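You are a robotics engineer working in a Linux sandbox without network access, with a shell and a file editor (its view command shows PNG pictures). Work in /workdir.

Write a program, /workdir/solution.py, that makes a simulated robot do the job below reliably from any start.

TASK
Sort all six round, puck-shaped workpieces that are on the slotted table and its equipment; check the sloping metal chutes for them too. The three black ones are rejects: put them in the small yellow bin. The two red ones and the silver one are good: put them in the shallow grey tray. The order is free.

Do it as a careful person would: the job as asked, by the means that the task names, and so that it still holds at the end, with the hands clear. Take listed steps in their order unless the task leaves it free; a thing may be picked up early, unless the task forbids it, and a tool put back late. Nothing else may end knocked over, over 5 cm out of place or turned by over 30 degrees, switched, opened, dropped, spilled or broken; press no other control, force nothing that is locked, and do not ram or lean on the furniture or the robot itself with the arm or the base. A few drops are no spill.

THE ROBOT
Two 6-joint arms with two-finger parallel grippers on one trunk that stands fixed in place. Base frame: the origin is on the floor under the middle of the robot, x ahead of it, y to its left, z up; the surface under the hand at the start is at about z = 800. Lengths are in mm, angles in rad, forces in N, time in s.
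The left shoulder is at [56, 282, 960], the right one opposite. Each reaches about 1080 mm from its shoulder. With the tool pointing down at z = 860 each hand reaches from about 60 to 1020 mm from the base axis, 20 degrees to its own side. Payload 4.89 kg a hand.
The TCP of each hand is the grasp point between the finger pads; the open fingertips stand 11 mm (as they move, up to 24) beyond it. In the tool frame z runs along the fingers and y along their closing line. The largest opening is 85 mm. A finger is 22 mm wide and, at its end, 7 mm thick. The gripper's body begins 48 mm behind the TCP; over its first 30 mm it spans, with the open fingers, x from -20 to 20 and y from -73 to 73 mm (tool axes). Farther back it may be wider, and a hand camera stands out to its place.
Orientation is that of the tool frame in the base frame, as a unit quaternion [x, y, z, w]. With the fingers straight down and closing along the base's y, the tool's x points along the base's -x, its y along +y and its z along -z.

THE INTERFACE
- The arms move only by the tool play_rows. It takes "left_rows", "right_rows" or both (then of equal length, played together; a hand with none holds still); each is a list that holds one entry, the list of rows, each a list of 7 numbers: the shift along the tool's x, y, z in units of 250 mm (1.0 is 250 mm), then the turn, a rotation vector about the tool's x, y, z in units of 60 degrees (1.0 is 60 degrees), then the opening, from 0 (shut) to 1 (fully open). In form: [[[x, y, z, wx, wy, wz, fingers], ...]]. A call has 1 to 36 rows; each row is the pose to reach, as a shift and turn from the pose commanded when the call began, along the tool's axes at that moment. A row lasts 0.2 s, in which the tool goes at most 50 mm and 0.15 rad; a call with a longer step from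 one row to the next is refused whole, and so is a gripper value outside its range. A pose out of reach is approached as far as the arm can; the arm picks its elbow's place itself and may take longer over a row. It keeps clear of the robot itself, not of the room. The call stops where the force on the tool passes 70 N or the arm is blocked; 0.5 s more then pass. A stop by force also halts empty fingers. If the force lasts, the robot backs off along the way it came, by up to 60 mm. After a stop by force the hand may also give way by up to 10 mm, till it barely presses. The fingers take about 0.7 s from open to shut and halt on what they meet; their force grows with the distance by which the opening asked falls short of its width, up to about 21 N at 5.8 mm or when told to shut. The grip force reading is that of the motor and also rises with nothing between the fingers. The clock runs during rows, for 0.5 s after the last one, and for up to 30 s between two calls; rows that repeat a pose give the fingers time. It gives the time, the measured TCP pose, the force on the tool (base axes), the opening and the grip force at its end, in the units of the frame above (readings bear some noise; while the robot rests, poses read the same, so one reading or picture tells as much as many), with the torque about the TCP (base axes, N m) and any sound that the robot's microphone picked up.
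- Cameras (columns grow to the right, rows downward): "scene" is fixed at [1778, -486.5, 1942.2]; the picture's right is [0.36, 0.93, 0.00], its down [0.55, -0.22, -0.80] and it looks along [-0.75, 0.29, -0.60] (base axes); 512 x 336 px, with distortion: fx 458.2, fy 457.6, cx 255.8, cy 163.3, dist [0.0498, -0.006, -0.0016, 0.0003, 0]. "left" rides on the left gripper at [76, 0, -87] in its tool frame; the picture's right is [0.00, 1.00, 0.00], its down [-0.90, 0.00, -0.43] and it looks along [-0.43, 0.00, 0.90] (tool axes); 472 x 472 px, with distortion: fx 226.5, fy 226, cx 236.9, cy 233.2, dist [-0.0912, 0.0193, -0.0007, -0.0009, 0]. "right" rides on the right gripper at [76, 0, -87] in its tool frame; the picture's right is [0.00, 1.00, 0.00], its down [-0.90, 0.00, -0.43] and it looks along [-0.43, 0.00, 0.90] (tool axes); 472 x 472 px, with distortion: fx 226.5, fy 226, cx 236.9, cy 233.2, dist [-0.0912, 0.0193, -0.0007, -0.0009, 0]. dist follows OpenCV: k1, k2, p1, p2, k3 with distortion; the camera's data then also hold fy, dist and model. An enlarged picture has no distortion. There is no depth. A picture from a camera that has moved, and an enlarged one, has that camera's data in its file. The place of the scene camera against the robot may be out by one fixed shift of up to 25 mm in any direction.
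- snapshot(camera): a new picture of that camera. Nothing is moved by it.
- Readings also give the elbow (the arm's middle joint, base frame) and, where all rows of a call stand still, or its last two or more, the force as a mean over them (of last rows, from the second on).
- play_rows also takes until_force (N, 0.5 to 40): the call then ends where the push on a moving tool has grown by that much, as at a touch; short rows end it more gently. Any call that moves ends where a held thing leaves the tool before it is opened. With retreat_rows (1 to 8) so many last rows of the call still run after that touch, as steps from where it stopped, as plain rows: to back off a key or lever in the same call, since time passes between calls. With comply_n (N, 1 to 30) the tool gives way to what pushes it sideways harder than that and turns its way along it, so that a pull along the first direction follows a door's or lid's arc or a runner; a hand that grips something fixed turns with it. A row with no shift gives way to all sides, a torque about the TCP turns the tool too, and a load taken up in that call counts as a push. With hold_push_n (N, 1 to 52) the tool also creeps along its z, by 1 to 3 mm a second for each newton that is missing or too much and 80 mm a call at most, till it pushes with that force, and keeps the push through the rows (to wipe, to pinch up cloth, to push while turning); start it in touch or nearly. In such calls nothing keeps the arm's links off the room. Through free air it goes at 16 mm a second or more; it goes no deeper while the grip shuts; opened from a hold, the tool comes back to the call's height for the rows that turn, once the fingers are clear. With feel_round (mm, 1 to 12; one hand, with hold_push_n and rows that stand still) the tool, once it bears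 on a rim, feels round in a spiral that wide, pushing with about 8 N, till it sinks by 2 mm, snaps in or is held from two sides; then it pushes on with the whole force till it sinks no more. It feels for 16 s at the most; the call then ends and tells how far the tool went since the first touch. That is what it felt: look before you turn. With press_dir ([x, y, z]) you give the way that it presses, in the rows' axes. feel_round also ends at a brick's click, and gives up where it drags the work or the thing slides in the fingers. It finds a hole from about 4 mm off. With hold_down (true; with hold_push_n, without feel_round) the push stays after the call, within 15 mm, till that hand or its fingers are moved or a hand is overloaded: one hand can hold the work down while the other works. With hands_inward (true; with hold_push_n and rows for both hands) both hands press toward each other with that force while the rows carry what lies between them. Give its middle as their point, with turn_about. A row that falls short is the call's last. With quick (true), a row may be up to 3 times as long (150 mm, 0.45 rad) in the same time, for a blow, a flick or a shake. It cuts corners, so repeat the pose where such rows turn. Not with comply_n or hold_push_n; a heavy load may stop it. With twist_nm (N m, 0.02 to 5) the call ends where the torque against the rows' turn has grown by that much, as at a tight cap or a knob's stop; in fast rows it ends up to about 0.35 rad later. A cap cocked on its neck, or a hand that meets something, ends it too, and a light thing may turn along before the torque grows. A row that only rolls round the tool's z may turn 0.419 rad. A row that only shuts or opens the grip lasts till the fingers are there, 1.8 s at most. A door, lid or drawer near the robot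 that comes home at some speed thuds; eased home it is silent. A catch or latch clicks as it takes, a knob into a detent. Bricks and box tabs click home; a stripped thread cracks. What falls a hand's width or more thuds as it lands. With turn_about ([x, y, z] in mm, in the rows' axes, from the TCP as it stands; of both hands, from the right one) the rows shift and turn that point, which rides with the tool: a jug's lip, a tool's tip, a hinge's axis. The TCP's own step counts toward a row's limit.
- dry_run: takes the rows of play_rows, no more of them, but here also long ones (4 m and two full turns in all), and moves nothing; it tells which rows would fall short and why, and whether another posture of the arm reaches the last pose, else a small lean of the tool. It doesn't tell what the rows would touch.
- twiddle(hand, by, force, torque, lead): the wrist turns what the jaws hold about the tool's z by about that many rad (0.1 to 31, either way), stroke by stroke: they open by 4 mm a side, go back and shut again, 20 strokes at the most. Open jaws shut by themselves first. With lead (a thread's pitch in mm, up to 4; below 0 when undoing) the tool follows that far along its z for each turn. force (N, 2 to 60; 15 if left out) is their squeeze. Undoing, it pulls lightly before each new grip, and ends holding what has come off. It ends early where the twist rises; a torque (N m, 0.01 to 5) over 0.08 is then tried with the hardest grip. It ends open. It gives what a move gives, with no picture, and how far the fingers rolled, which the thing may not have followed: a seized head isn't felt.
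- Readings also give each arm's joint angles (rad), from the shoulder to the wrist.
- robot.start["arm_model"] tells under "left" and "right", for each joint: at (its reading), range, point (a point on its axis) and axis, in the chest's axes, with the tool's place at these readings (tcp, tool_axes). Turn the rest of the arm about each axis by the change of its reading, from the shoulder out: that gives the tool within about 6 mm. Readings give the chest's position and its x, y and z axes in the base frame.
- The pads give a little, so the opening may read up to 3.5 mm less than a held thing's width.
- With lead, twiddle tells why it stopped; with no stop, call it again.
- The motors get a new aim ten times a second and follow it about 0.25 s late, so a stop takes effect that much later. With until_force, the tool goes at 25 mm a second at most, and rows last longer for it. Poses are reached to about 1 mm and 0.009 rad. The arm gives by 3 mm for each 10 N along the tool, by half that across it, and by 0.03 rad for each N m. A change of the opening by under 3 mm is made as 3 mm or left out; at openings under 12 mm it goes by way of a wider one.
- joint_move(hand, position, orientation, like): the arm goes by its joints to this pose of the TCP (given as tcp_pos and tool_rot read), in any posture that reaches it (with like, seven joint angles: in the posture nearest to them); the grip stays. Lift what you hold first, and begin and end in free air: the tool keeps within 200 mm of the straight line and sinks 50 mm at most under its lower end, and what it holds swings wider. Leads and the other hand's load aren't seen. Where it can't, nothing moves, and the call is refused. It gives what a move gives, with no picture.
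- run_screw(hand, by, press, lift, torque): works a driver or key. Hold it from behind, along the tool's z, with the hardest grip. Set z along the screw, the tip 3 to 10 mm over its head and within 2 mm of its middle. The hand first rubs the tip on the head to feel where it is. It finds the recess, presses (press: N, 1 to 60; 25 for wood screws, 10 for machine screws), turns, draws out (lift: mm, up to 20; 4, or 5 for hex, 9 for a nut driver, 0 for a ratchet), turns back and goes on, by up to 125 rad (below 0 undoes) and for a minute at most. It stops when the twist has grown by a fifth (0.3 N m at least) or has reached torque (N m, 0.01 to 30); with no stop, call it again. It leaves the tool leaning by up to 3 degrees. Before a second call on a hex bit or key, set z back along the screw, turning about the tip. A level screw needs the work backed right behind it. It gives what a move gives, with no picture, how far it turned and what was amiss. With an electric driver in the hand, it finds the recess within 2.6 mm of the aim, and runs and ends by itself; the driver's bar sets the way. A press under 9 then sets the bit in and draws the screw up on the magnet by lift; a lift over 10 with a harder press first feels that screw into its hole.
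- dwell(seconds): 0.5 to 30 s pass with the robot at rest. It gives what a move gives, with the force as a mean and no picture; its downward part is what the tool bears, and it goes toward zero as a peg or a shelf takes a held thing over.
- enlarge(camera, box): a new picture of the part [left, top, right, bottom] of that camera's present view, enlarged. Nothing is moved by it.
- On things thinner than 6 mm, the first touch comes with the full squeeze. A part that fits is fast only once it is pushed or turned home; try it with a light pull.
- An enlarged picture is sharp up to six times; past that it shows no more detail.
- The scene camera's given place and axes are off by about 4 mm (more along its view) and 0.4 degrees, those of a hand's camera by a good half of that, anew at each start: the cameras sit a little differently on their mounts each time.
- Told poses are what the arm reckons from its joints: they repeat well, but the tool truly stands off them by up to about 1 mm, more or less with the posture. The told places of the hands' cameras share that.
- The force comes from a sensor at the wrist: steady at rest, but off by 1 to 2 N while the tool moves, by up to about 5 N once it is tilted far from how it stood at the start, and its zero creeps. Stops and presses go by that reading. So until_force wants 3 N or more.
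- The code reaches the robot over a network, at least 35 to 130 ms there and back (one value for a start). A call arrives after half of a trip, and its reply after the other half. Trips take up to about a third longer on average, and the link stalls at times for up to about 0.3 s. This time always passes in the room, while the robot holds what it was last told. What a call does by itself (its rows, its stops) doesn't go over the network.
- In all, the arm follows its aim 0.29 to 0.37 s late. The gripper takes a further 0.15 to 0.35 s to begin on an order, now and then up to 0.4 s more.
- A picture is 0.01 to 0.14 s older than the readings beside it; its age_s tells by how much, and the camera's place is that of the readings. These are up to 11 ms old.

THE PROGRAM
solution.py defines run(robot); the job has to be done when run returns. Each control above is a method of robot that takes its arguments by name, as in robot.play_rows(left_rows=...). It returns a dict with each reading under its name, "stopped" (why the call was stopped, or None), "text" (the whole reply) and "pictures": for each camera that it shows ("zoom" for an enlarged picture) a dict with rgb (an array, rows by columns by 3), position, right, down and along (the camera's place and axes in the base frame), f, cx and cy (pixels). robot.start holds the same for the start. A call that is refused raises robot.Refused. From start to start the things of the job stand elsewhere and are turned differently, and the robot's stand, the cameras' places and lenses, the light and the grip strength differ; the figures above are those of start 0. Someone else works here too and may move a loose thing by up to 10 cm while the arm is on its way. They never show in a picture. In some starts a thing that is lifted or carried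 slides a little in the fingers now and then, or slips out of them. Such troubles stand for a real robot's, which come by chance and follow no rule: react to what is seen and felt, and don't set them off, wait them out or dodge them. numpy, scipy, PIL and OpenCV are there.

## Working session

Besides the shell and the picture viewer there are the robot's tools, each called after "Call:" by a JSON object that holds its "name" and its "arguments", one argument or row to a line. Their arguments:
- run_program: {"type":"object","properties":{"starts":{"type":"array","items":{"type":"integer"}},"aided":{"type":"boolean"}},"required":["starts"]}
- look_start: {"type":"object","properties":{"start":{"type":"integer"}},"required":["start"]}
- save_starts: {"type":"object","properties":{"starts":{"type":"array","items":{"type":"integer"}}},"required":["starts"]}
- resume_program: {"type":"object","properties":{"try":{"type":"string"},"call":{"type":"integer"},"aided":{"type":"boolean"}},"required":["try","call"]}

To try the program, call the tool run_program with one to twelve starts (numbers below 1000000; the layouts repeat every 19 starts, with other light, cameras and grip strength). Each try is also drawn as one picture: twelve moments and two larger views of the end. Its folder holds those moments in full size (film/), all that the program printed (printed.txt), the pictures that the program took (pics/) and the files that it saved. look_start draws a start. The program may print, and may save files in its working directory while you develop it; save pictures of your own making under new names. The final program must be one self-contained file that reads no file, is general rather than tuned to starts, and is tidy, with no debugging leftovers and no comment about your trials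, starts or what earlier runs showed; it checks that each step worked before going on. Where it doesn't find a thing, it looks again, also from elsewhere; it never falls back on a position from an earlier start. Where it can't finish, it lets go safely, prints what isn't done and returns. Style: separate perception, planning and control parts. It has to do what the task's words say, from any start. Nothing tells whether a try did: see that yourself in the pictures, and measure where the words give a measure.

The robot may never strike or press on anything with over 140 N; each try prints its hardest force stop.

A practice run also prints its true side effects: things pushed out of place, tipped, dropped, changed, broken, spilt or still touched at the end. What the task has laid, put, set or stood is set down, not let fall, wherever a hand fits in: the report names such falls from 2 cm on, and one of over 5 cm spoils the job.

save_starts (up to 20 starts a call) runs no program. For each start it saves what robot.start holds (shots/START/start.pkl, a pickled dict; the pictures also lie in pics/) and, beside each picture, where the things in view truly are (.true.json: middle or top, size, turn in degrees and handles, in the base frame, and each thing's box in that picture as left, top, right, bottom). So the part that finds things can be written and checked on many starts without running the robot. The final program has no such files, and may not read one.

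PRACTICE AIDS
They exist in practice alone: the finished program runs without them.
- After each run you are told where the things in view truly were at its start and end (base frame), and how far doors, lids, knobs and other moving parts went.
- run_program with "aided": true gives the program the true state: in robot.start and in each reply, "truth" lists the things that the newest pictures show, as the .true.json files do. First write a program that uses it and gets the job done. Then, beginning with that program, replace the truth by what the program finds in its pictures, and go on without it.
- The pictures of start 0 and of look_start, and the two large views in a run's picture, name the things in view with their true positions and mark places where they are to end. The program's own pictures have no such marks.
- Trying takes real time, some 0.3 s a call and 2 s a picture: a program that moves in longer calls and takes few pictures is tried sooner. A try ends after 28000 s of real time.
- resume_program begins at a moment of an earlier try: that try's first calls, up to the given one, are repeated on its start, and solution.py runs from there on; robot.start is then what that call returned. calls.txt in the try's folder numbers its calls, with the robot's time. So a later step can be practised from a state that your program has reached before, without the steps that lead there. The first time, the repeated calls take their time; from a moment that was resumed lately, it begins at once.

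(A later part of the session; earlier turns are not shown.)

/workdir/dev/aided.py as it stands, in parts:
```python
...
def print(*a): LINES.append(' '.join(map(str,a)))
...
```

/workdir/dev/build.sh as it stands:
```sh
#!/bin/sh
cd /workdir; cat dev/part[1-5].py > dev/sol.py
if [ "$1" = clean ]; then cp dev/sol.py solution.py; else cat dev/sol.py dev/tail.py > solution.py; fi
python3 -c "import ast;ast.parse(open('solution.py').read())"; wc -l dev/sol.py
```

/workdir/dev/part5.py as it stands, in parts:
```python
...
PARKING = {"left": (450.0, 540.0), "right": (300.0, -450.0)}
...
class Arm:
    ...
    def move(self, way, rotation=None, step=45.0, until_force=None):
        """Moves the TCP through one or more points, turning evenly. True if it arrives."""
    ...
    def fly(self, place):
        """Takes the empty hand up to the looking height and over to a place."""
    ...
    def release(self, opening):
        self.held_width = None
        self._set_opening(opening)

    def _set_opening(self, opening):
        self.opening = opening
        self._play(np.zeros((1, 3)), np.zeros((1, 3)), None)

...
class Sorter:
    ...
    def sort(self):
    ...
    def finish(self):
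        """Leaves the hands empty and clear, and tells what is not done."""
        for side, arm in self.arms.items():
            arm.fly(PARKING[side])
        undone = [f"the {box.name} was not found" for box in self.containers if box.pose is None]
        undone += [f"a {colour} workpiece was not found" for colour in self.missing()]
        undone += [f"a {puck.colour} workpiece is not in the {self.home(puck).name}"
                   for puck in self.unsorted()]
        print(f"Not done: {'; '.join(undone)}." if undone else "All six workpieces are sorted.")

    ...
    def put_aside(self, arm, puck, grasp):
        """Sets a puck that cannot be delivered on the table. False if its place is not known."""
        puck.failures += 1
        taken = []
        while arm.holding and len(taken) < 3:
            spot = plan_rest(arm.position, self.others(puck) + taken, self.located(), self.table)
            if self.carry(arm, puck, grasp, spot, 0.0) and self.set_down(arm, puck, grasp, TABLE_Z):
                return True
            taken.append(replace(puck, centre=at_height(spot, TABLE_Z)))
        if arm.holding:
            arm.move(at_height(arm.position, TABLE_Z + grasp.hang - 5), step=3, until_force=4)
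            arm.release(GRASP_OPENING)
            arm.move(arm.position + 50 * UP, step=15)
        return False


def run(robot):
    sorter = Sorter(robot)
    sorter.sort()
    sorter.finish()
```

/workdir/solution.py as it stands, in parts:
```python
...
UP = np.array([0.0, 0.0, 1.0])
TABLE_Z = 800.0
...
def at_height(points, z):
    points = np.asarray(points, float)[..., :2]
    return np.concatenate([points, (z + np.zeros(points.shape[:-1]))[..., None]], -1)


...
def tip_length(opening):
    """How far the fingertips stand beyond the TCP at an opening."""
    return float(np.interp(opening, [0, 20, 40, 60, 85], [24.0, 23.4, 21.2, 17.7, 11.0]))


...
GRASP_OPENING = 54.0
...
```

Call:
{"name": "run_program", "arguments": {
  "starts": [78,41,55,71,43]
}}

```text
start 78: the simulator could not run this start; take another

start 41: the simulator could not run this start; take another

start 55: the program ran to its end; ended at 316 s after 147 calls; force stops 0; side effects: none; picture: runs/017_start55/film.png
truly, at the start (base frame, mm): black workpiece middle [479.0, 120.0, 811.0], turned -92.0 degrees; yellow reject tray middle [314.0, -20.0, 820.0], turned -145.0 degrees; black workpiece middle [872.0, -130.0, 843.0], turned -90.0 degrees; black workpiece middle [872.0, -173.0, 852.0], turned -90.0 degrees; red workpiece middle [389.0, 131.0, 812.0], turned 92.0 degrees; grey stock tray top [390.0, 290.0, 803.0], turned -90.0 degrees; red workpiece middle [512.0, 2.0, 812.0], turned -18.0 degrees; silver workpiece middle [495.0, -104.0, 812.0], turned -11.0 degrees; near arm forearm middle [608.0, -287.0, 950.0], turned to 48.0 degrees (shut -30.0, open 60.0); near arm upper link middle [665.0, -297.0, 957.0], turned to 0.0 degrees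 (shut -12.0, open 40.0); near arm wrist middle [538.0, -287.0, 866.0], turned to 2.0 degrees (shut -60.0, open 70.0); near arm turret middle [676.0, -283.0, 871.0], turned to 0.0 degrees (shut -110.0, open 12.0); near arm right jaw middle [500.0, -269.0, 818.0], slid to -0.0 (shut -4.0, open 17.0); near arm left jaw middle [500.0, -305.0, 818.0], slid to -0.0 (shut -4.0, open 17.0); steel pallet two middle [600.0, 458.0, 810.0], turned -90.0 degrees; steel pallet three middle [600.0, 210.0, 810.0], turned -90.0 degrees
truly, at the end (base frame, mm): black workpiece middle [289.0, -11.0, 815.0], turned 158.0 degrees; yellow reject tray middle [314.0, -20.0, 820.0], turned -145.0 degrees; black workpiece middle [317.0, -51.0, 815.0], turned -56.0 degrees; black workpiece middle [333.0, -8.0, 815.0], turned -49.0 degrees; red workpiece middle [389.0, 226.0, 816.0], turned 20.0 degrees; grey stock tray top [390.0, 290.0, 803.0], turned -90.0 degrees; red workpiece middle [389.0, 351.0, 816.0], turned -18.0 degrees; silver workpiece middle [390.0, 290.0, 816.0], turned -11.0 degrees; steel pallet two middle [600.0, 458.0, 810.0], turned -90.0 degrees; near arm wrist middle [538.0, -287.0, 866.0], turned to 2.0 degrees (shut -60.0, open 70.0); near arm forearm middle [608.0, -287.0, 950.0], turned to 48.0 degrees (shut -30.0, open 60.0); near arm left jaw middle [500.0, -305.0, 818.0], slid to -0.0 (shut -4.0, open 17.0); near arm right jaw middle [500.0, -269.0, 818.0], slid to -0.0 (shut -4.0, open 17.0); grey stock tray middle [390.0, 290.0, 811.0], turned -90.0 degrees; red air valve middle [465.0, -318.0, 751.0], turned to 0.0 degrees (shut 0.0, open 90.0); near arm upper link middle [665.0, -297.0, 957.0], turned to 0.0 degrees (shut -12.0, open 40.0)
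truly, parts that move: near arm forearm turns from -30 (shut) to 60 (open) degrees: 48 at the start, 48 to 48 on the way, 48 at the end; near arm upper link turns from -12 (shut) to 40 (open) degrees: 0 at the start, 0 to 0 on the way, 0 at the end; near arm wrist turns from -60 (shut) to 70 (open) degrees: 2 at the start, 2 to 2 on the way, 2 at the end; near arm turret turns from -110 (shut) to 12 (open) degrees: 0 at the start, 0 to 0 on the way, 0 at the end; near arm right jaw slides from -4 (shut) to 17 (open) mm: -0 at the start, -0 to -0 on the way, -0 at the end; near arm left jaw slides from -4 (shut) to 17 (open) mm: -0 at the start, -0 to -0 on the way, -0 at the end; red air valve turns from 0 (shut) to 90 (open) degrees: 0 at the start, 0 to 0 on the way, 0 at the end; far arm upper link turns from -12 (shut) to 40 (open) degrees: 0 at the start, 0 to 0 on the way, 0 at the end
All six workpieces are sorted.
calls 147 pics 44 cpu 34 surveys 3 inspects 6 picks 6 lost 0 aside 0 short 0 slips 0

start 71: the simulator could not run this start; take another

start 43: the program ran to its end; ended at 297 s after 147 calls; force stops 0; side effects: none; picture: runs/017_start43/film.png
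truly, at the start (base frame, mm): black workpiece middle [469.0, 49.0, 811.0], turned 152.0 degrees; yellow reject tray middle [282.0, 29.0, 820.0], turned -102.0 degrees; black workpiece middle [822.0, -180.0, 843.0], turned -90.0 degrees; black workpiece middle [822.0, -223.0, 852.0], turned -90.0 degrees; red workpiece middle [449.0, 247.0, 812.0], turned -148.0 degrees; grey stock tray top [340.0, 432.0, 803.0], turned -90.0 degrees; red workpiece middle [327.0, 250.0, 812.0], turned 138.0 degrees; silver workpiece middle [226.0, 230.0, 812.0], turned 102.0 degrees; steel pallet two middle [550.0, 408.0, 810.0], turned -90.0 degrees; near arm forearm middle [558.0, -337.0, 950.0], turned to 48.0 degrees (shut -30.0, open 60.0); near arm upper link middle [615.0, -347.0, 957.0], turned to 0.0 degrees (shut -12.0, open 40.0); steel pallet three middle [550.0, 160.0, 810.0], turned -90.0 degrees; near arm wrist middle [488.0, -337.0, 866.0], turned to 2.0 degrees (shut -60.0, open 70.0); grey stock tray middle [340.0, 432.0, 811.0], turned -90.0 degrees; near arm right jaw middle [450.0, -319.0, 818.0], slid to -0.0 (shut -4.0, open 17.0); near arm turret middle [626.0, -333.0, 871.0], turned to 0.0 degrees (shut -110.0, open 12.0)
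truly, at the end (base frame, mm): black workpiece middle [256.0, 20.0, 815.0], turned 140.0 degrees; yellow reject tray middle [282.0, 29.0, 820.0], turned -102.0 degrees; black workpiece middle [303.0, 9.0, 815.0], turned -14.0 degrees; black workpiece middle [289.0, 61.0, 815.0], turned -13.0 degrees; red workpiece middle [341.0, 368.0, 816.0], turned -149.0 degrees; grey stock tray top [340.0, 432.0, 803.0], turned -90.0 degrees; red workpiece middle [341.0, 433.0, 816.0], turned 138.0 degrees; silver workpiece middle [339.0, 497.0, 816.0], turned 102.0 degrees; near arm forearm middle [558.0, -337.0, 950.0], turned to 48.0 degrees (shut -30.0, open 60.0); near arm wrist middle [488.0, -337.0, 866.0], turned to 2.0 degrees (shut -60.0, open 70.0); near arm left jaw middle [450.0, -355.0, 818.0], slid to -0.0 (shut -4.0, open 17.0); grey stock tray middle [340.0, 432.0, 811.0], turned -90.0 degrees; steel pallet two middle [550.0, 408.0, 810.0], turned -90.0 degrees; near arm right jaw middle [450.0, -319.0, 818.0], slid to -0.0 (shut -4.0, open 17.0); near arm upper link middle [615.0, -347.0, 957.0], turned to 0.0 degrees (shut -12.0, open 40.0); red air valve middle [415.0, -368.0, 751.0], turned to 0.0 degrees (shut 0.0, open 90.0)
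truly, parts that move: near arm forearm turns from -30 (shut) to 60 (open) degrees: 48 at the start, 48 to 48 on the way, 48 at the end; near arm upper link turns from -12 (shut) to 40 (open) degrees: 0 at the start, 0 to 0 on the way, 0 at the end; near arm wrist turns from -60 (shut) to 70 (open) degrees: 2 at the start, 2 to 2 on the way, 2 at the end; near arm right jaw slides from -4 (shut) to 17 (open) mm: -0 at the start, -0 to -0 on the way, -0 at the end; near arm turret turns from -110 (shut) to 12 (open) degrees: 0 at the start, 0 to 0 on the way, 0 at the end; near arm left jaw slides from -4 (shut) to 17 (open) mm: -0 at the start, -0 to -0 on the way, -0 at the end; red air valve turns from 0 (shut) to 90 (open) degrees: 0 at the start, 0 to 0 on the way, 0 at the end; far arm upper link turns from -12 (shut) to 40 (open) degrees: 0 at the start, 0 to 0 on the way, 0 at the end
All six workpieces are sorted.
calls 147 pics 43 cpu 32 surveys 3 inspects 6 picks 6 lost 0 aside 0 short 0 slips 0
```

```bash
cd /workdir && printf 'def run(robot):\n    robot.dwell(seconds=0.5)\n' > solution.py
```

```text
(no output)
```

Call:
{"name": "run_program", "arguments": {
  "starts": [33,78],
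  "aided": true
}}

```text
start 33: the simulator could not run this start; take another

start 78: the simulator could not run this start; take another
```

```bash
cd /workdir && sh dev/build.sh
```

```text
1196 dev/sol.py
```

Call:
{"name": "run_program", "arguments": {
  "starts": [59,22],
  "aided": true
}}

```text
start 59: the program ran to its end; ended at 309 s after 158 calls; force stops 0; side effects: none; picture: runs/019_start59/film.png
truly, at the start (base frame, mm): black workpiece middle [362.0, 75.0, 811.0], turned -177.0 degrees; yellow reject tray middle [376.0, -137.0, 820.0], turned 23.0 degrees; black workpiece middle [822.0, -181.0, 843.0], turned -90.0 degrees; black workpiece middle [822.0, -223.0, 852.0], turned -90.0 degrees; red workpiece middle [258.0, 134.0, 812.0], turned 72.0 degrees; grey stock tray top [282.0, 300.0, 803.0], turned -90.0 degrees; red workpiece middle [362.0, 143.0, 812.0], turned -115.0 degrees; silver workpiece middle [257.0, 51.0, 812.0], turned 59.0 degrees; near arm upper link middle [615.0, -347.0, 957.0], turned to 0.0 degrees (shut -12.0, open 40.0); near arm forearm middle [558.0, -337.0, 950.0], turned to 48.0 degrees (shut -30.0, open 60.0); near arm turret middle [626.0, -334.0, 871.0], turned to 0.0 degrees (shut -110.0, open 12.0); steel pallet three middle [550.0, 160.0, 810.0], turned -90.0 degrees; near arm wrist middle [488.0, -337.0, 866.0], turned to 2.0 degrees (shut -60.0, open 70.0); steel pallet two middle [550.0, 408.0, 810.0], turned -90.0 degrees; near arm right jaw middle [450.0, -319.0, 818.0], slid to -0.0 (shut -4.0, open 17.0); near arm left jaw middle [450.0, -355.0, 818.0], slid to -0.0 (shut -4.0, open 17.0)
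truly, at the end (base frame, mm): black workpiece middle [403.0, -124.0, 815.0], turned -151.0 degrees; yellow reject tray middle [376.0, -137.0, 820.0], turned 23.0 degrees; black workpiece middle [372.0, -165.0, 815.0], turned -69.0 degrees; black workpiece middle [352.0, -118.0, 815.0], turned -153.0 degrees; red workpiece middle [291.0, 301.0, 816.0], turned -8.0 degrees; grey stock tray top [282.0, 300.0, 803.0], turned -90.0 degrees; red workpiece middle [330.0, 237.0, 816.0], turned -47.0 degrees; silver workpiece middle [282.0, 237.0, 816.0], turned 59.0 degrees; near arm forearm middle [558.0, -337.0, 950.0], turned to 48.0 degrees (shut -30.0, open 60.0); near arm wrist middle [488.0, -337.0, 866.0], turned to 2.0 degrees (shut -60.0, open 70.0); near arm left jaw middle [450.0, -355.0, 818.0], slid to -0.0 (shut -4.0, open 17.0); steel pallet two middle [550.0, 408.0, 810.0], turned -90.0 degrees; near arm right jaw middle [450.0, -319.0, 818.0], slid to -0.0 (shut -4.0, open 17.0); near arm upper link middle [615.0, -347.0, 957.0], turned to 0.0 degrees (shut -12.0, open 40.0); red air valve middle [415.0, -369.0, 751.0], turned to 0.0 degrees (shut 0.0, open 90.0); near arm turret middle [626.0, -334.0, 871.0], turned to 0.0 degrees (shut -110.0, open 12.0)
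truly, parts that move: near arm upper link turns from -12 (shut) to 40 (open) degrees: 0 at the start, 0 to 0 on the way, 0 at the end; near arm forearm turns from -30 (shut) to 60 (open) degrees: 48 at the start, 48 to 48 on the way, 48 at the end; near arm turret turns from -110 (shut) to 12 (open) degrees: 0 at the start, 0 to 0 on the way, 0 at the end; near arm wrist turns from -60 (shut) to 70 (open) degrees: 2 at the start, 2 to 2 on the way, 2 at the end; near arm right jaw slides from -4 (shut) to 17 (open) mm: -0 at the start, -0 to -0 on the way, -0 at the end; near arm left jaw slides from -4 (shut) to 17 (open) mm: -0 at the start, -0 to -0 on the way, -0 at the end; red air valve turns from 0 (shut) to 90 (open) degrees: 0 at the start, 0 to 0 on the way, 0 at the end; far arm upper link turns from -12 (shut) to 40 (open) degrees: 0 at the start, 0 to 0 on the way, 0 at the end
All six workpieces are sorted.
calls 158 pics 49 cpu 36 surveys 4 inspects 7 picks 7 lost 1 aside 0 short 0 slips 0

start 22: the program ran to its end; ended at 304 s after 154 calls; force stops 0; side effects: none; picture: runs/019_start22/film.png
truly, at the start (base frame, mm): black workpiece middle [356.0, 270.0, 811.0], turned -119.0 degrees; yellow reject tray middle [488.0, -5.0, 820.0], turned -141.0 degrees; black workpiece middle [872.0, -130.0, 843.0], turned -90.0 degrees; black workpiece middle [872.0, -173.0, 852.0], turned -90.0 degrees; red workpiece middle [298.0, 146.0, 812.0], turned 89.0 degrees; grey stock tray top [390.0, 501.0, 803.0], turned -90.0 degrees; red workpiece middle [477.0, 172.0, 812.0], turned 101.0 degrees; silver workpiece middle [365.0, -25.0, 812.0], turned -22.0 degrees; near arm forearm middle [608.0, -287.0, 950.0], turned to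 48.0 degrees (shut -30.0, open 60.0); steel pallet three middle [600.0, 210.0, 810.0], turned -90.0 degrees; near arm upper link middle [665.0, -297.0, 957.0], turned to 0.0 degrees (shut -12.0, open 40.0); near arm wrist middle [538.0, -287.0, 866.0], turned to 2.0 degrees (shut -60.0, open 70.0); steel pallet two middle [600.0, 458.0, 810.0], turned -90.0 degrees; near arm right jaw middle [500.0, -269.0, 818.0], slid to -0.0 (shut -4.0, open 17.0); near arm turret middle [676.0, -283.0, 871.0], turned to 0.0 degrees (shut -110.0, open 12.0); near arm left jaw middle [500.0, -305.0, 818.0], slid to -0.0 (shut -4.0, open 17.0)
truly, at the end (base frame, mm): black workpiece middle [462.0, 4.0, 815.0], turned -171.0 degrees; yellow reject tray middle [488.0, -5.0, 820.0], turned -141.0 degrees; black workpiece middle [492.0, -34.0, 815.0], turned -54.0 degrees; black workpiece middle [510.0, 12.0, 815.0], turned -51.0 degrees; red workpiece middle [390.0, 561.0, 816.0], turned 87.0 degrees; grey stock tray top [390.0, 501.0, 803.0], turned -90.0 degrees; red workpiece middle [390.0, 497.0, 816.0], turned 100.0 degrees; silver workpiece middle [389.0, 433.0, 816.0], turned -30.0 degrees; grey stock tray middle [390.0, 501.0, 811.0], turned -90.0 degrees; steel pallet two middle [600.0, 458.0, 810.0], turned -90.0 degrees; near arm wrist middle [538.0, -287.0, 866.0], turned to 2.0 degrees (shut -60.0, open 70.0); near arm forearm middle [608.0, -287.0, 950.0], turned to 48.0 degrees (shut -30.0, open 60.0); near arm left jaw middle [500.0, -305.0, 818.0], slid to -0.0 (shut -4.0, open 17.0); near arm right jaw middle [500.0, -269.0, 818.0], slid to -0.0 (shut -4.0, open 17.0); red air valve middle [465.0, -318.0, 751.0], turned to 0.0 degrees (shut 0.0, open 90.0); near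 arm upper link middle [665.0, -297.0, 957.0], turned to 0.0 degrees (shut -12.0, open 40.0)
truly, parts that move: near arm forearm turns from -30 (shut) to 60 (open) degrees: 48 at the start, 48 to 48 on the way, 48 at the end; near arm upper link turns from -12 (shut) to 40 (open) degrees: 0 at the start, 0 to 0 on the way, 0 at the end; near arm wrist turns from -60 (shut) to 70 (open) degrees: 2 at the start, 2 to 2 on the way, 2 at the end; near arm right jaw slides from -4 (shut) to 17 (open) mm: -0 at the start, -0 to -0 on the way, -0 at the end; near arm turret turns from -110 (shut) to 12 (open) degrees: 0 at the start, 0 to 0 on the way, 0 at the end; near arm left jaw slides from -4 (shut) to 17 (open) mm: -0 at the start, -0 to -0 on the way, -0 at the end; red air valve turns from 0 (shut) to 90 (open) degrees: 0 at the start, 0 to 0 on the way, 0 at the end; far arm upper link turns from -12 (shut) to 40 (open) degrees: 0 at the start, 0 to 0 on the way, 0 at the end
All six workpieces are sorted.
calls 154 pics 46 cpu 30 surveys 3 inspects 7 picks 7 lost 1 aside 0 short 0 slips 0
```

```bash
cd /workdir; for r in 019_start59 019_start22 015_start26 015_start48; do echo "== $r"; grep -v 'is_puck\|puck_leads' runs/$r/lines.txt | grep -B13 -A7 '>> lose' | cut -c1-170; done; grep 'plan_berth' runs/019_start59/lines.txt
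```

```text
== 019_start59
   set_down  = True
>> check  <yellow bin [375.0, -134.9, 22.5]> right
      #121 t246.3 r n12 [424.8, -135.3, 1100.2] w85.0 F[-0.3, -0.1, -0.1] 
      TRUTH [('black ', (352.0, -118.0, 815.0), 0, None)]
   is_container v36 <yellow bin [375.1, -134.9, 22.5]> [375.1, -134.9, 0.4] = True
   sight_puck v36 <black [371.0, -163.3, 815.0] t0 s0.57> = [371.1, -163.2, 815.0]
   sight_puck v36 <black [353.0, -118.9, 815.0] t0 s0.46> = [351.7, -116.4, 815.0]
   check  = True
>> transfer  <black [361.3, 76.3, 811.2] t0 s0.71>
>> inspect  right [361.3, 76.3, 811.2]
      #123 t248.5 r n6 [351.7, 6.5, 1098.9] w85.0 F[0.4, -0.4, -0.2] 
      #125 t250.2 r n5 [351.1, 136.5, 1099.8] w85.0 F[0.2, -0.1, -0.6] 
   identify_pucks [v37, v38] [361.3, 76.3, 811.2] = []
>> lose  [<black [361.3, 76.3, 811.2] t0 s0.71>] [361.3, 76.3, 811.2]
>> survey [411.3, 76.3]
      #127 t254.7 r n16 [315.8, -451.7, 1100.5] w85.0 F[-0.1, 0.2, -0.1] 
      #128 t258.0 l n13 [410.8, 76.1, 1100.0] w85.0 F[0.4, 0.0, 0.0] 
>> inspect  left [290.4, 7.3, 813.3]
      #132 t261.4 l n5 [281.0, 68.1, 1099.7] w85.0 F[0.5, -0.4, -0.4] 
      #134 t263.2 l n5 [279.9, -63.2, 1099.2] w85.0 F[0.2, 0.4, -0.3] 
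   identify_pucks [v42, v43] [290.4, 7.3, 813.3] = [<black [290.0, 7.5, 812.0] t0 s0.70>]
== 019_start22
      #125 t248.6 r n8 [537.4, -5.9, 1099.4] w85.2 F[-0.7, 0.1, 0.1] 
      TRUTH [('black ', (510.0, 12.0, 815.0), 0, None)]
   is_container v38 <yellow bin [487.0, -4.7, 38.3]> [487.0, -4.7, 0.7] = True
   sight_puck v38 <black [460.6, 3.8, 815.0] t0 s0.70> = [460.6, 4.3, 815.0]
   sight_puck v38 <black [491.3, -33.7, 815.0] t0 s0.59> = [491.3, -33.2, 815.0]
   sight_puck v38 <black [508.7, 11.1, 815.0] t0 s0.49> = [508.8, 12.0, 815.0]
   check  = True
>> transfer  <red [296.2, 145.7, 813.7] t0 s0.75>
      #127 t252.7 r n14 [318.9, -453.0, 1099.3] w85.2 F[-0.5, 0.4, 0.0] 
>> inspect  left [296.2, 145.7, 813.7]
      #128 t255.7 l n11 [286.2, 205.5, 1099.8] w85.2 F[0.1, -0.1, -0.4] 
      #130 t257.5 l n5 [286.6, 76.1, 1100.3] w85.2 F[0.4, -0.1, 0.3] 
   identify_pucks [v39, v40] [296.2, 145.7, 813.7] = [<red [296.0, 75.5, 814.0] t0 s0.76>]
>> lose  [<red [296.2, 145.7, 813.7] t0 s0.75>] [296.2, 145.7, 813.7]
>> transfer  <red [296.0, 75.5, 814.0] t0 s0.76>
   plan_grasp  = <yaw 0>
>> pick  left <red [296.0, 75.5, 814.0] t0 s0.76> <yaw 0>
      #132 t260.0 l n3 [296.1, 75.9, 1100.5] w85.2 F[0.0, -0.4, 0.2] 
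      #133 t262.0 l n6 [295.7, 74.4, 960.7] w54.5 F[0.7, -0.3, 0.4] 
      #134 t266.0 l n8 [296.1, 75.5, 881.1] w54.5 F[-0.3, -0.4, 0.3] 
   sight_puck v41 <red [296.0, 75.5, 814.0] t0 s0.76> = [297.8, 75.7, 814.0]
== 015_start26
>> check  <yellow bin [479.2, -64.2, -82.2]> right
      #125 t248.1 r n13 [528.7, -64.6, 1099.9] w85.2 F[-0.5, -0.4, -0.4] 
   is_container v38 <yellow bin [479.4, -66.0, -82.2]> [479.4, -66.0, -1.4] = True
   sight_puck v38 <black [500.3, -47.3, 815.0] t0 s0.76> = [500.1, -49.3, 815.0]
   sight_puck v38 <black [452.6, -57.1, 815.0] t0 s0.59> = [453.0, -59.0, 815.0]
   sight_puck v38 <black [483.4, -93.7, 815.0] t0 s0.53> = [484.2, -93.8, 815.0]
   check  = True
>> transfer  <silver [432.6, 100.0, 814.8] t0 s0.58>
      #127 t251.6 r n12 [299.0, -448.9, 1100.0] w85.2 F[0.3, -0.3, -0.2] 
>> inspect  left [432.6, 100.0, 814.8]
      #128 t254.4 l n11 [421.6, 160.1, 1099.7] w85.2 F[-0.3, 0.9, 0.3] 
      #130 t256.2 l n5 [423.5, 29.7, 1100.6] w85.2 F[-0.2, 0.5, 0.7] 
   identify_pucks [v39, v40] [432.6, 100.0, 814.8] = []
>> lose  [<silver [432.6, 100.0, 814.8] t0 s0.58>] [432.6, 100.0, 814.8]
>> survey [482.6, 100.0]
      #132 t258.5 l n5 [482.8, 100.3, 1100.1] w85.2 F[-0.5, -0.1, 0.1] 
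>> inspect  left [360.9, 69.0, 840.3]
      #136 t262.0 l n6 [350.4, 128.9, 1100.2] w85.2 F[-0.7, 0.1, 0.3] 
      #138 t263.8 l n5 [351.0, -1.5, 1099.9] w85.2 F[0.0, 0.5, 0.3] 
   identify_pucks [v44, v45] [360.9, 69.0, 840.3] = [<silver [356.0, 66.0, 814.4] t0 s0.55>]
>> transfer  <silver [356.0, 66.0, 814.4] t0 s0.55>
== 015_start48
>> pick  right <black [822.1, -180.0, 842.2] t0 s0.53> <yaw -88>
      #37 t77.6 r n14 [821.8, -179.1, 1099.4] w85.1 F[-0.1, 0.4, -0.8] 
      #38 t81.2 r n14 [822.9, -179.4, 991.2] w54.1 F[-0.3, 1.1, 0.5] 
      #39 t85.1 r n9 [822.3, -180.4, 909.9] w54.1 F[0.2, 0.0, -1.2] 
   sight_puck v20 <black [822.1, -180.0, 842.2] t0 s0.53> = [823.7, -180.3, 842.2]
      #41 t88.1 r n10 [823.3, -180.1, 860.3] w54.1 F[0.2, 0.2, -0.2] 
      #42 t90.0 r n1 [823.3, -180.1, 860.4] w40.0 F[0.0, 0.0, -0.2] 
      #43 t91.7 r n3 [823.0, -180.5, 882.5] w40.0 F[0.2, 0.3, -1.8] 
   pick  = True
   plan_berth  = [[282.3, -14.1], 0.79]
>> carry  right <black [823.7, -180.3, 842.2] t0 s0.53> <yaw -88> [282.3, -14.1] 0.79
      #44 t94.7 r n8 [821.3, -120.3, 883.1] w11.2 F[0.3, 0.5, -0.5] STOP stopped in row 7 (right hand): the held thing left the tool;
   carry  = False
>> lose  [<black [823.7, -180.3, 842.2] t0 s0.53>] [821.3, -120.3, 883.1]
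>> survey [871.3, -120.3]
      #45 t98.2 r n14 [828.7, -135.3, 1100.1] w85.1 F[0.4, 0.8, -0.5] 
>> inspect  right [833.0, -130.9, 830.8]
      #49 t101.9 r n4 [822.5, -200.2, 1100.1] w85.1 F[0.5, 0.6, -0.5] 
      #51 t103.8 r n5 [805.0, -78.1, 1100.1] w85.1 F[-0.4, 0.3, -0.5] 
   identify_pucks [v24, v25] [833.0, -130.9, 830.8] = [<black [832.3, -130.8, 835.0] t0 s0.63>]
>> transfer  <black [832.3, -130.8, 835.0] t0 s0.63>
   plan_berth  = [[371.8, -163.6], -1.18]
   plan_berth  = [[281.7, 237.0], -0.00]
   plan_berth  = [[291.8, 300.9], 0.00]
   plan_berth  = [[327.8, 236.7], -0.00]
   plan_berth  = [[353.3, -119.0], -1.18]
   plan_berth  = [[401.3, -125.1], 0.39]
```

```bash
cd /workdir && for r in runs/0*/; do [ -f $r/lines.txt ] && grep -H -B3 'left the tool' $r/lines.txt | grep -v 'is_puck' | sed 's/lines.txt//; s/runs\///' | cut -c1-150; done | grep -v '^--' | head -70
```

```text
006_start11//-   snap 29 closez []
006_start11//-right -> [471.  282.  827.2] at [471.3 282.5 839.1] w 60.4 F [-0.7, -0.9, 1.2] t 69.0 ["stopped in row 6 (right hand): the force on the 
006_start11//-right grip 0 0.0 35.1 F [-3.8, -2.9, 15.1] t 71.2
006_start11//:right -> [471.  282.  875.2] at [471.3 281.1 867.5] w 0.0 F [0.3, -0.2, -0.2] t 72.1 ['stopped in row 2 (right hand): the held thing lef
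006_start11//-   snap 39 closez []
006_start11//-right -> [471.  255.  827.2] at [471.4 255.1 845.7] w 60.0 F [0.2, 0.2, 0.2] t 89.2 ['stops so far: 1, the hardest at 88 N', "stopped in
006_start11//-right grip 0 0.0 35.0 F [0.3, -0.4, 2.0] t 91.2
006_start11//:right -> [471.  255.  875.2] at [470.7 255.3 865.6] w 0.0 F [0.0, -0.5, -0.8] t 92.1 ['stops so far: 1, the hardest at 88 N', 'stopped i
006_start11//-   snap 44 closez []
006_start11//-right -> [471.  255.  827.2] at [471.7 256.  845.9] w 60.0 F [0.8, 0.4, 1.4] t 98.5 ['stops so far: 1, the hardest at 88 N', "stopped in
006_start11//-right grip 0 0.0 34.6 F [0.1, -0.7, 0.8] t 100.3
006_start11//:right -> [471.  255.  875.2] at [470.9 255.3 874.6] w 0.0 F [0.1, -0.4, -0.2] t 101.2 ['stops so far: 1, the hardest at 88 N', 'stopped 
006_start11//-   snap 49 closez []
006_start11//-right -> [471.  255.  827.2] at [471.9 255.8 845.7] w 60.0 F [0.4, 0.1, 0.5] t 107.6 ['stops so far: 1, the hardest at 88 N', "stopped i
006_start11//-right grip 0 0.0 34.8 F [-0.1, -1.0, 1.8] t 109.4
006_start11//:right -> [471.  255.  875.2] at [471.4 254.2 874. ] w 0.0 F [0.0, 0.0, -0.4] t 110.4 ['stops so far: 1, the hardest at 88 N', 'stopped i
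006_start12//-   snap 12 lifted [('black ', (821.0, -231.0, 864.0), 1, None), ('black ', (822.0, -274.0, 852.0), 30, None)]
006_start12//-right -> [822.  -81.  882.2] at [822.3 -80.7 882.7] w 40.0 F [-0.7, 0.9, -0.7] t 22.2 []
006_start12//-   snap 13 lane [('black ', (822.0, -80.0, 864.0), 1, None)]
006_start12//:right -> [620.  -61.  877.2] at [639.6 -63.5 877.8] w 17.2 F [0.2, 0.2, 0.2] t 24.1 ['stopped in row 7 (right hand): the held thing left
006_start12//-right grip 0 40.0 38.3 F [-0.6, 0.0, -0.2] t 32.6
006_start12//-right -> [709.  -76.  849.2] at [709.  -76.2 849.4] w 40.0 F [-0.3, 0.0, -1.2] t 33.8 []
006_start12//-   snap 18 lifted [('black ', (709.0, -76.0, 834.0), 1, None)]
006_start12//:right -> [709.   74.  880.2] at [708.   13.3 867.5] w 28.4 F [0.2, 0.7, -0.2] t 35.1 ['stopped in row 4 (right hand): the held thing lef
006_start12//-right grip 0 39.6 39.6 F [-0.2, 0.0, -0.2] t 44.5
006_start12//-right -> [708.  -63.  849.2] at [708.  -63.1 849.3] w 39.6 F [-0.2, -0.6, -1.8] t 45.7 []
006_start12//-   snap 24 lifted [('black ', (708.0, -62.0, 833.0), 1, None)]
006_start12//:right -> [708.   87.  880.2] at [707.8  31.2 868.6] w 0.0 F [0.3, -0.3, 0.0] t 47.2 ['stopped in row 4 (right hand): the held thing left
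006_start21//-right grip 0 40.0 39.7 F [0.2, 0.4, 0.4] t 18.6
006_start21//-right -> [ 822.  -181.   883.2] at [ 821.8 -180.3  882.8] w 40.0 F [-0.2, 0.0, -0.9] t 19.9 []
006_start21//-   snap 12 lifted [('black ', (822.0, -180.0, 865.0), 0, None)]
006_start21//:right -> [822.  -31.  882.2] at [822.2 -99.5 882.4] w 4.8 F [-0.3, 0.0, -0.4] t 22.0 ['stopped in row 7 (right hand): the held thing lef
006_start5//-right -> [822.  -73.  883.2] at [822.7 -73.5 884.3] w 40.0 F [0.5, 0.0, -0.6] t 50.4 []
006_start5//-   snap 22 lane [('black ', (823.0, -73.0, 865.0), 1, None)]
006_start5//-right -> [620.  -53.  878.2] at [619.1 -52.7 878. ] w 40.0 F [-0.1, 0.1, 0.4] t 52.7 []
006_start5//:right -> [356.3  13.2 878.2] at [539.  -32.9 878.6] w 0.0 F [0.8, -0.1, 0.4] t 54.0 ['stopped in row 4 (right hand): the held thing left 
006_start5//-   snap 35 closez []
006_start5//-right -> [469.   49.  827.2] at [469.   48.2 826.4] w 60.5 F [0.5, -0.2, 0.7] t 82.5 []
006_start5//-right grip 0 39.6 28.7 F [0.9, -0.2, 0.6] t 84.6
006_start5//:right -> [469.   49.  875.2] at [468.9  49.3 875.7] w 28.3 F [-0.3, 0.1, 0.7] t 85.9 ['stopped in row 4 (right hand): the held thing left
006_start7//-   snap 12 lifted [('black ', (872.0, -181.0, 865.0), 1, None), ('black ', (872.0, -224.0, 852.0), 30, None)]
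006_start7//-right -> [872.  -30.  882.2] at [871.8 -29.9 882.1] w 40.1 F [-0.1, 0.0, 0.1] t 22.1 []
006_start7//-   snap 13 lane [('black ', (873.0, -30.0, 864.0), 0, None)]
006_start7//:right -> [620.  -10.  877.2] at [620.1 -10.3 877.3] w 0.0 F [-0.1, 0.2, -0.1] t 24.5 ['stopped in row 9 (right hand): the held thing left
006_start7//-   snap 42 closez []
006_start7//-left -> [481.  166.  826.7] at [481.1 165.6 826.5] w 60.5 F [0.2, 0.0, -0.6] t 106.2 []
006_start7//-left grip 0 39.6 19.4 F [0.0, -0.5, -0.2] t 107.7
006_start7//:left -> [481.  166.  875.2] at [481.4 166.  874.1] w 0.0 F [-0.3, -0.4, -1.0] t 109.0 ['stopped in row 4 (left hand): the held thing left
007_start0//-   pick  = True
007_start0//-   plan_berth  = [[340.9, 371.6], -0.00]
007_start0//->> carry  left <red [412.7, -6.1, 812.2] t0 s0.66> <yaw 0> [340.9, 371.6] -0.00
007_start0//:      #127 t234.2 l n15 [400.8, 142.6, 881.3] w0.0 F[-0.3, -0.2, -0.2] STOP stopped in row 6 (left hand): the held thing left the tool; 
007_start0//-   plan_berth  = [[332.8, -185.8], -0.62]
007_start0//->> carry  right <black [822.2, -272.3, 850.4] t28 s0.46> <yaw 0> [332.8, -185.8] -0.62
007_start0//-      #185 t338.9 r n10 [820.1, -160.0, 885.2] w39.9 F[1.2, -0.6, -1.1] 
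007_start0//:      #186 t341.5 r n21 [578.2, -89.6, 881.6] w4.0 F[1.2, 0.7, 0.3] STOP stopped in row 11 (right hand): the held thing left the tool
009_start5//->> put_aside  right <black [822.0, -223.6, 852.1] t29 s0.58> <yaw 0>
009_start5//-   plan_rest  = [280.0, -180.0]
009_start5//->> carry  right <black [822.0, -223.6, 852.1] t29 s0.58> <yaw 0> [280.0, -180.0] 0.00
009_start5//:      #135 t283.5 r n20 [280.4, -180.6, 881.7] w27.6 F[0.3, 0.5, -0.1] STOP stopped in row 20 (right hand): the held thing left the tool
009_start5//-   pick  = True
009_start5//-   plan_berth  = [[341.6, 362.7], 0.01]
009_start5//->> carry  right <silver [480.8, -30.9, 813.8] t0 s0.53> <yaw 0> [341.6, 362.7] 0.01
009_start5//:      #184 t370.1 r n17 [402.7, 66.9, 881.4] w17.2 F[0.0, 0.0, -0.1] STOP stopped in row 5 (right hand): the held thing left the tool;
015_start48//-   pick  = True
015_start48//-   plan_berth  = [[282.3, -14.1], 0.79]
015_start48//->> carry  right <black [823.7, -180.3, 842.2] t0 s0.53> <yaw -88> [282.3, -14.1] 0.79
015_start48//:      #44 t94.7 r n8 [821.3, -120.3, 883.1] w11.2 F[0.3, 0.5, -0.5] STOP stopped in row 7 (right hand): the held thing left the tool;
```

```bash
cd /workdir && python3 - <<'E'
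def rep(p,a,b):
    s=open(p).read(); assert s.count(a)==1,(p,a); open(p,'w').write(s.replace(a,b))
rep('dev/part5.py','''        if arm.holding:
            arm.move(at_height(arm.position, TABLE_Z + grasp.hang - 5), step=3, until_force=4)
            arm.release(GRASP_OPENING)
            arm.move(arm.position + 50 * UP, step=15)
        return False
''','''        arm.let_go()
        return False
''')
rep('dev/part5.py','''    def _set_opening(self, opening):
''','''    def let_go(self):
        """Lowers whatever the hand holds till it rests on something, and leaves it there."""
        if self.holding:
            lowest = at_height(self.position, TABLE_Z + tip_length(self.width))
            self.move(lowest, step=3, until_force=4)
            self.release(GRASP_OPENING)
            self.move(self.position + 50 * UP, step=15)

    def _set_opening(self, opening):
''')
rep('dev/part5.py','''        for side, arm in self.arms.items():
            arm.fly(PARKING[side])
        undone''','''        for side, arm in self.arms.items():
            arm.let_go()
            arm.fly(PARKING[side])
        undone''')
rep('dev/part5.py','''    sorter.sort()
    sorter.finish()''','''    try:
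        sorter.sort()
    except robot.Refused as refusal:
        print(f"The robot refused a call: {refusal}")
    sorter.finish()''')
E
sh dev/build.sh clean; awk 'length>100{print FILENAME":"FNR": "length}' solution.py; sed -n '/^# Planning/,/^def finger_points/p' solution.py; sed -n '/^def plan_grasp/,/^def plan_rest/p' solution.py; python3 - <<'E'
import ast,re
src=open('/workdir/solution.py').read(); t=ast.parse(src)
names=[n.name for n in ast.walk(t) if isinstance(n,(ast.FunctionDef,ast.ClassDef))]+[x.id for n in t.body if isinstance(n,ast.Assign) for x in n.targets if isinstance(x,ast.Name)]
print('unused:',[n for n in set(names) if len(re.findall(r'\b'+n+r'\b',src))<2])
E
```

```text
1205 dev/sol.py
# Planning
# ======================================================================================

GRASP_OPENING = 54.0
RELEASE_OPENING = 47.0
MAX_YAW = np.radians(88)        # keeps the wrist from winding up
CARRY_Z = TABLE_Z + 52          # a carried puck's underside: clear of things, yet never high up
SAG = 27.0                      # room for a puck that slides down in the fingers
HAND_LENGTH = 242.0             # from the wrist to the TCP
MIN_SPAN = 260.0                # nearer to its base than this, a low wrist meets the robot's body
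SHOULDER_Z = 960.0
ARM_BASES = {"left": (60.0, 420.0), "right": (60.0, -420.0)}
OTHER_SHOULDERS = {"left": (149.0, -314.0), "right": (141.0, 308.0)}    # of the parked arm


def tool_rotation(yaw, axis=UP):
    """Fingers pointing down along an axis; at yaw 0 they close along the base's y."""
    hinge = np.cross(UP, axis)
    lean = Rotation.from_rotvec(unit(hinge) * np.arcsin(np.linalg.norm(hinge)))
    return (lean * Rotation.from_euler("z", yaw)).as_matrix() @ np.diag([-1.0, 1.0, -1.0])


@dataclass
class Grasp:
    yaw: float
    axis: np.ndarray            # the way from which the hand comes
    stand_off: float            # from the puck's centre to the TCP
    hang: float                 # from the TCP to the held puck's underside

    @property
    def rotation(self):
        return tool_rotation(self.yaw, self.axis)

    def position(self, puck, above=0.0):
        return puck.centre + (self.stand_off + above) * self.axis


def span(side, places):
    return np.linalg.norm(np.asarray(places)[..., :2] - ARM_BASES[side], axis=-1)


def within_reach(side, places, axis=UP):
    """Places for a hand along an axis, shifted so that the arm is neither stretched nor folded."""
    links, wrist_ahead, wrist_aside = 805.0, 100.0, 133.0
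    wrists = places + HAND_LENGTH * axis - at_height(ARM_BASES[side], SHOULDER_Z)
    reach = np.hypot(np.sqrt(links ** 2 - wrists[..., 2] ** 2) + wrist_ahead, wrist_aside)
    spans = np.linalg.norm(wrists[..., :2], axis=-1)
    excess = spans - np.clip(spans, MIN_SPAN, reach)
    return places - excess[..., None] * unit(at_height(wrists, 0.0))


def eased_axis(side, centre, axis):
    """The way from which to come to a puck, leant a little if that brings the wrist into reach."""
    stand_off = 55.0
    place = centre + stand_off * axis
    shift = np.clip(within_reach(side, place, axis) - place, -60.0, 60.0)
    return unit(axis + shift / (stand_off + HAND_LENGTH))


def strain(side, places):
    """By how much places are too far out for an arm, too close in, or near the other shoulder."""
    own = span(side, places)
    other = np.linalg.norm(np.asarray(places)[..., :2] - OTHER_SHOULDERS[side], axis=-1)
    return np.abs(own - np.clip(own, MIN_SPAN, 870.0)) + np.maximum(260.0 - other, 0.0)


def plan_side(places, barred=()):
    """Which arm reaches some places best; it is the first of them that counts most."""
    def cost(side):
        strains = strain(side, places)
        return (0.1 * span(side, places).max() + strains.max() + 0.5 * strains[0]
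                + 150 * barred.count(side))

    places = [place[:2] for place in places]
    return min(ARM_BASES, key=cost)


def finger_points(centres, lines, opening):
def plan_grasp(side, puck, others, containers, table):
    """The grasp that leaves the fingers most room. On a slope, rails flank the puck."""
    yaws = np.linspace(-MAX_YAW, MAX_YAW, 45)
    lines = yaws + np.pi / 2
    centre = puck.centre[:2]
    fingers = finger_points(centre, lines, GRASP_OPENING)
    gap = clearance(fingers, centre, others, containers).min(-1)
    room = np.min([table.room(centre + reach * heading(lines)) for reach in (45, -45)], 0)
    camera_room = table.room(centre - 76 * heading(yaws))
    cost = (4 * np.maximum(3 - gap, 0) - np.minimum(gap, 25) - 0.3 * np.minimum(room, 0)
            - 0.02 * camera_room + 3 * np.abs(yaws))
    for barred in puck.barred_yaws:
        cost += 80 * ramp(np.abs(half_turn(yaws - barred)), 1.0, 0.0)
    off_slope = np.abs(half_turn(lines - np.arctan2(puck.axis[1], puck.axis[0])))
    tip = tip_length(2 * PUCK_RADIUS)
    if puck.tilt > LYING:
        cost += 400 * np.minimum(off_slope, np.pi / 2 - off_slope + 0.05)
        axis, stand_off, depth = UP, tip - 8, puck.centre[2] - puck.foot_z
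    else:
        cost += 50 * off_slope * (puck.tilt > SLOPING)
        axis, stand_off, depth = puck.axis, tip + 8 - puck.height / 2, puck.height / 2
    axis = eased_axis(side, puck.centre, axis)
    return Grasp(yaws[np.argmin(cost)], axis, stand_off, stand_off + depth)


def plan_berth(side, container, contents):
    """Where to set a puck down in a container, and at which yaw, clear of walls and pucks."""
    ticks = [np.arange(20 - half, half - 19, 2.0) for half in container.half_size]
    local = lattice(*ticks, np.radians(np.arange(0, 180, 15))).reshape(-1, 3)
    spots, lines = container.to_base(local[:, :2]), local[:, 2] + container.pose[2]
    fingers = finger_points(spots, lines, RELEASE_OPENING)
    gap = np.minimum(clearance(fingers, container.pose, contents, [container]).min(-1),
                     clearance(spots, container.pose, contents, [container]) - PUCK_RADIUS)
    detour = np.min([np.linalg.norm(local[:, :2] - berth[:2], axis=1) + 10 * rank
                     + 40 * np.abs(half_turn(local[:, 2] - berth[2]))
                     for rank, berth in enumerate(container.berths)], 0)
    cramp = np.maximum(MIN_SPAN - span(side, spots), 0.0)
    best = np.argmin(0.01 * detour + 0.5 * cramp - np.minimum(gap, 6.0))
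    return spots[best], np.clip(half_turn(lines[best] - np.pi / 2), -MAX_YAW, MAX_YAW)


def plan_rest(near, pucks, containers, table):
unused: []
```

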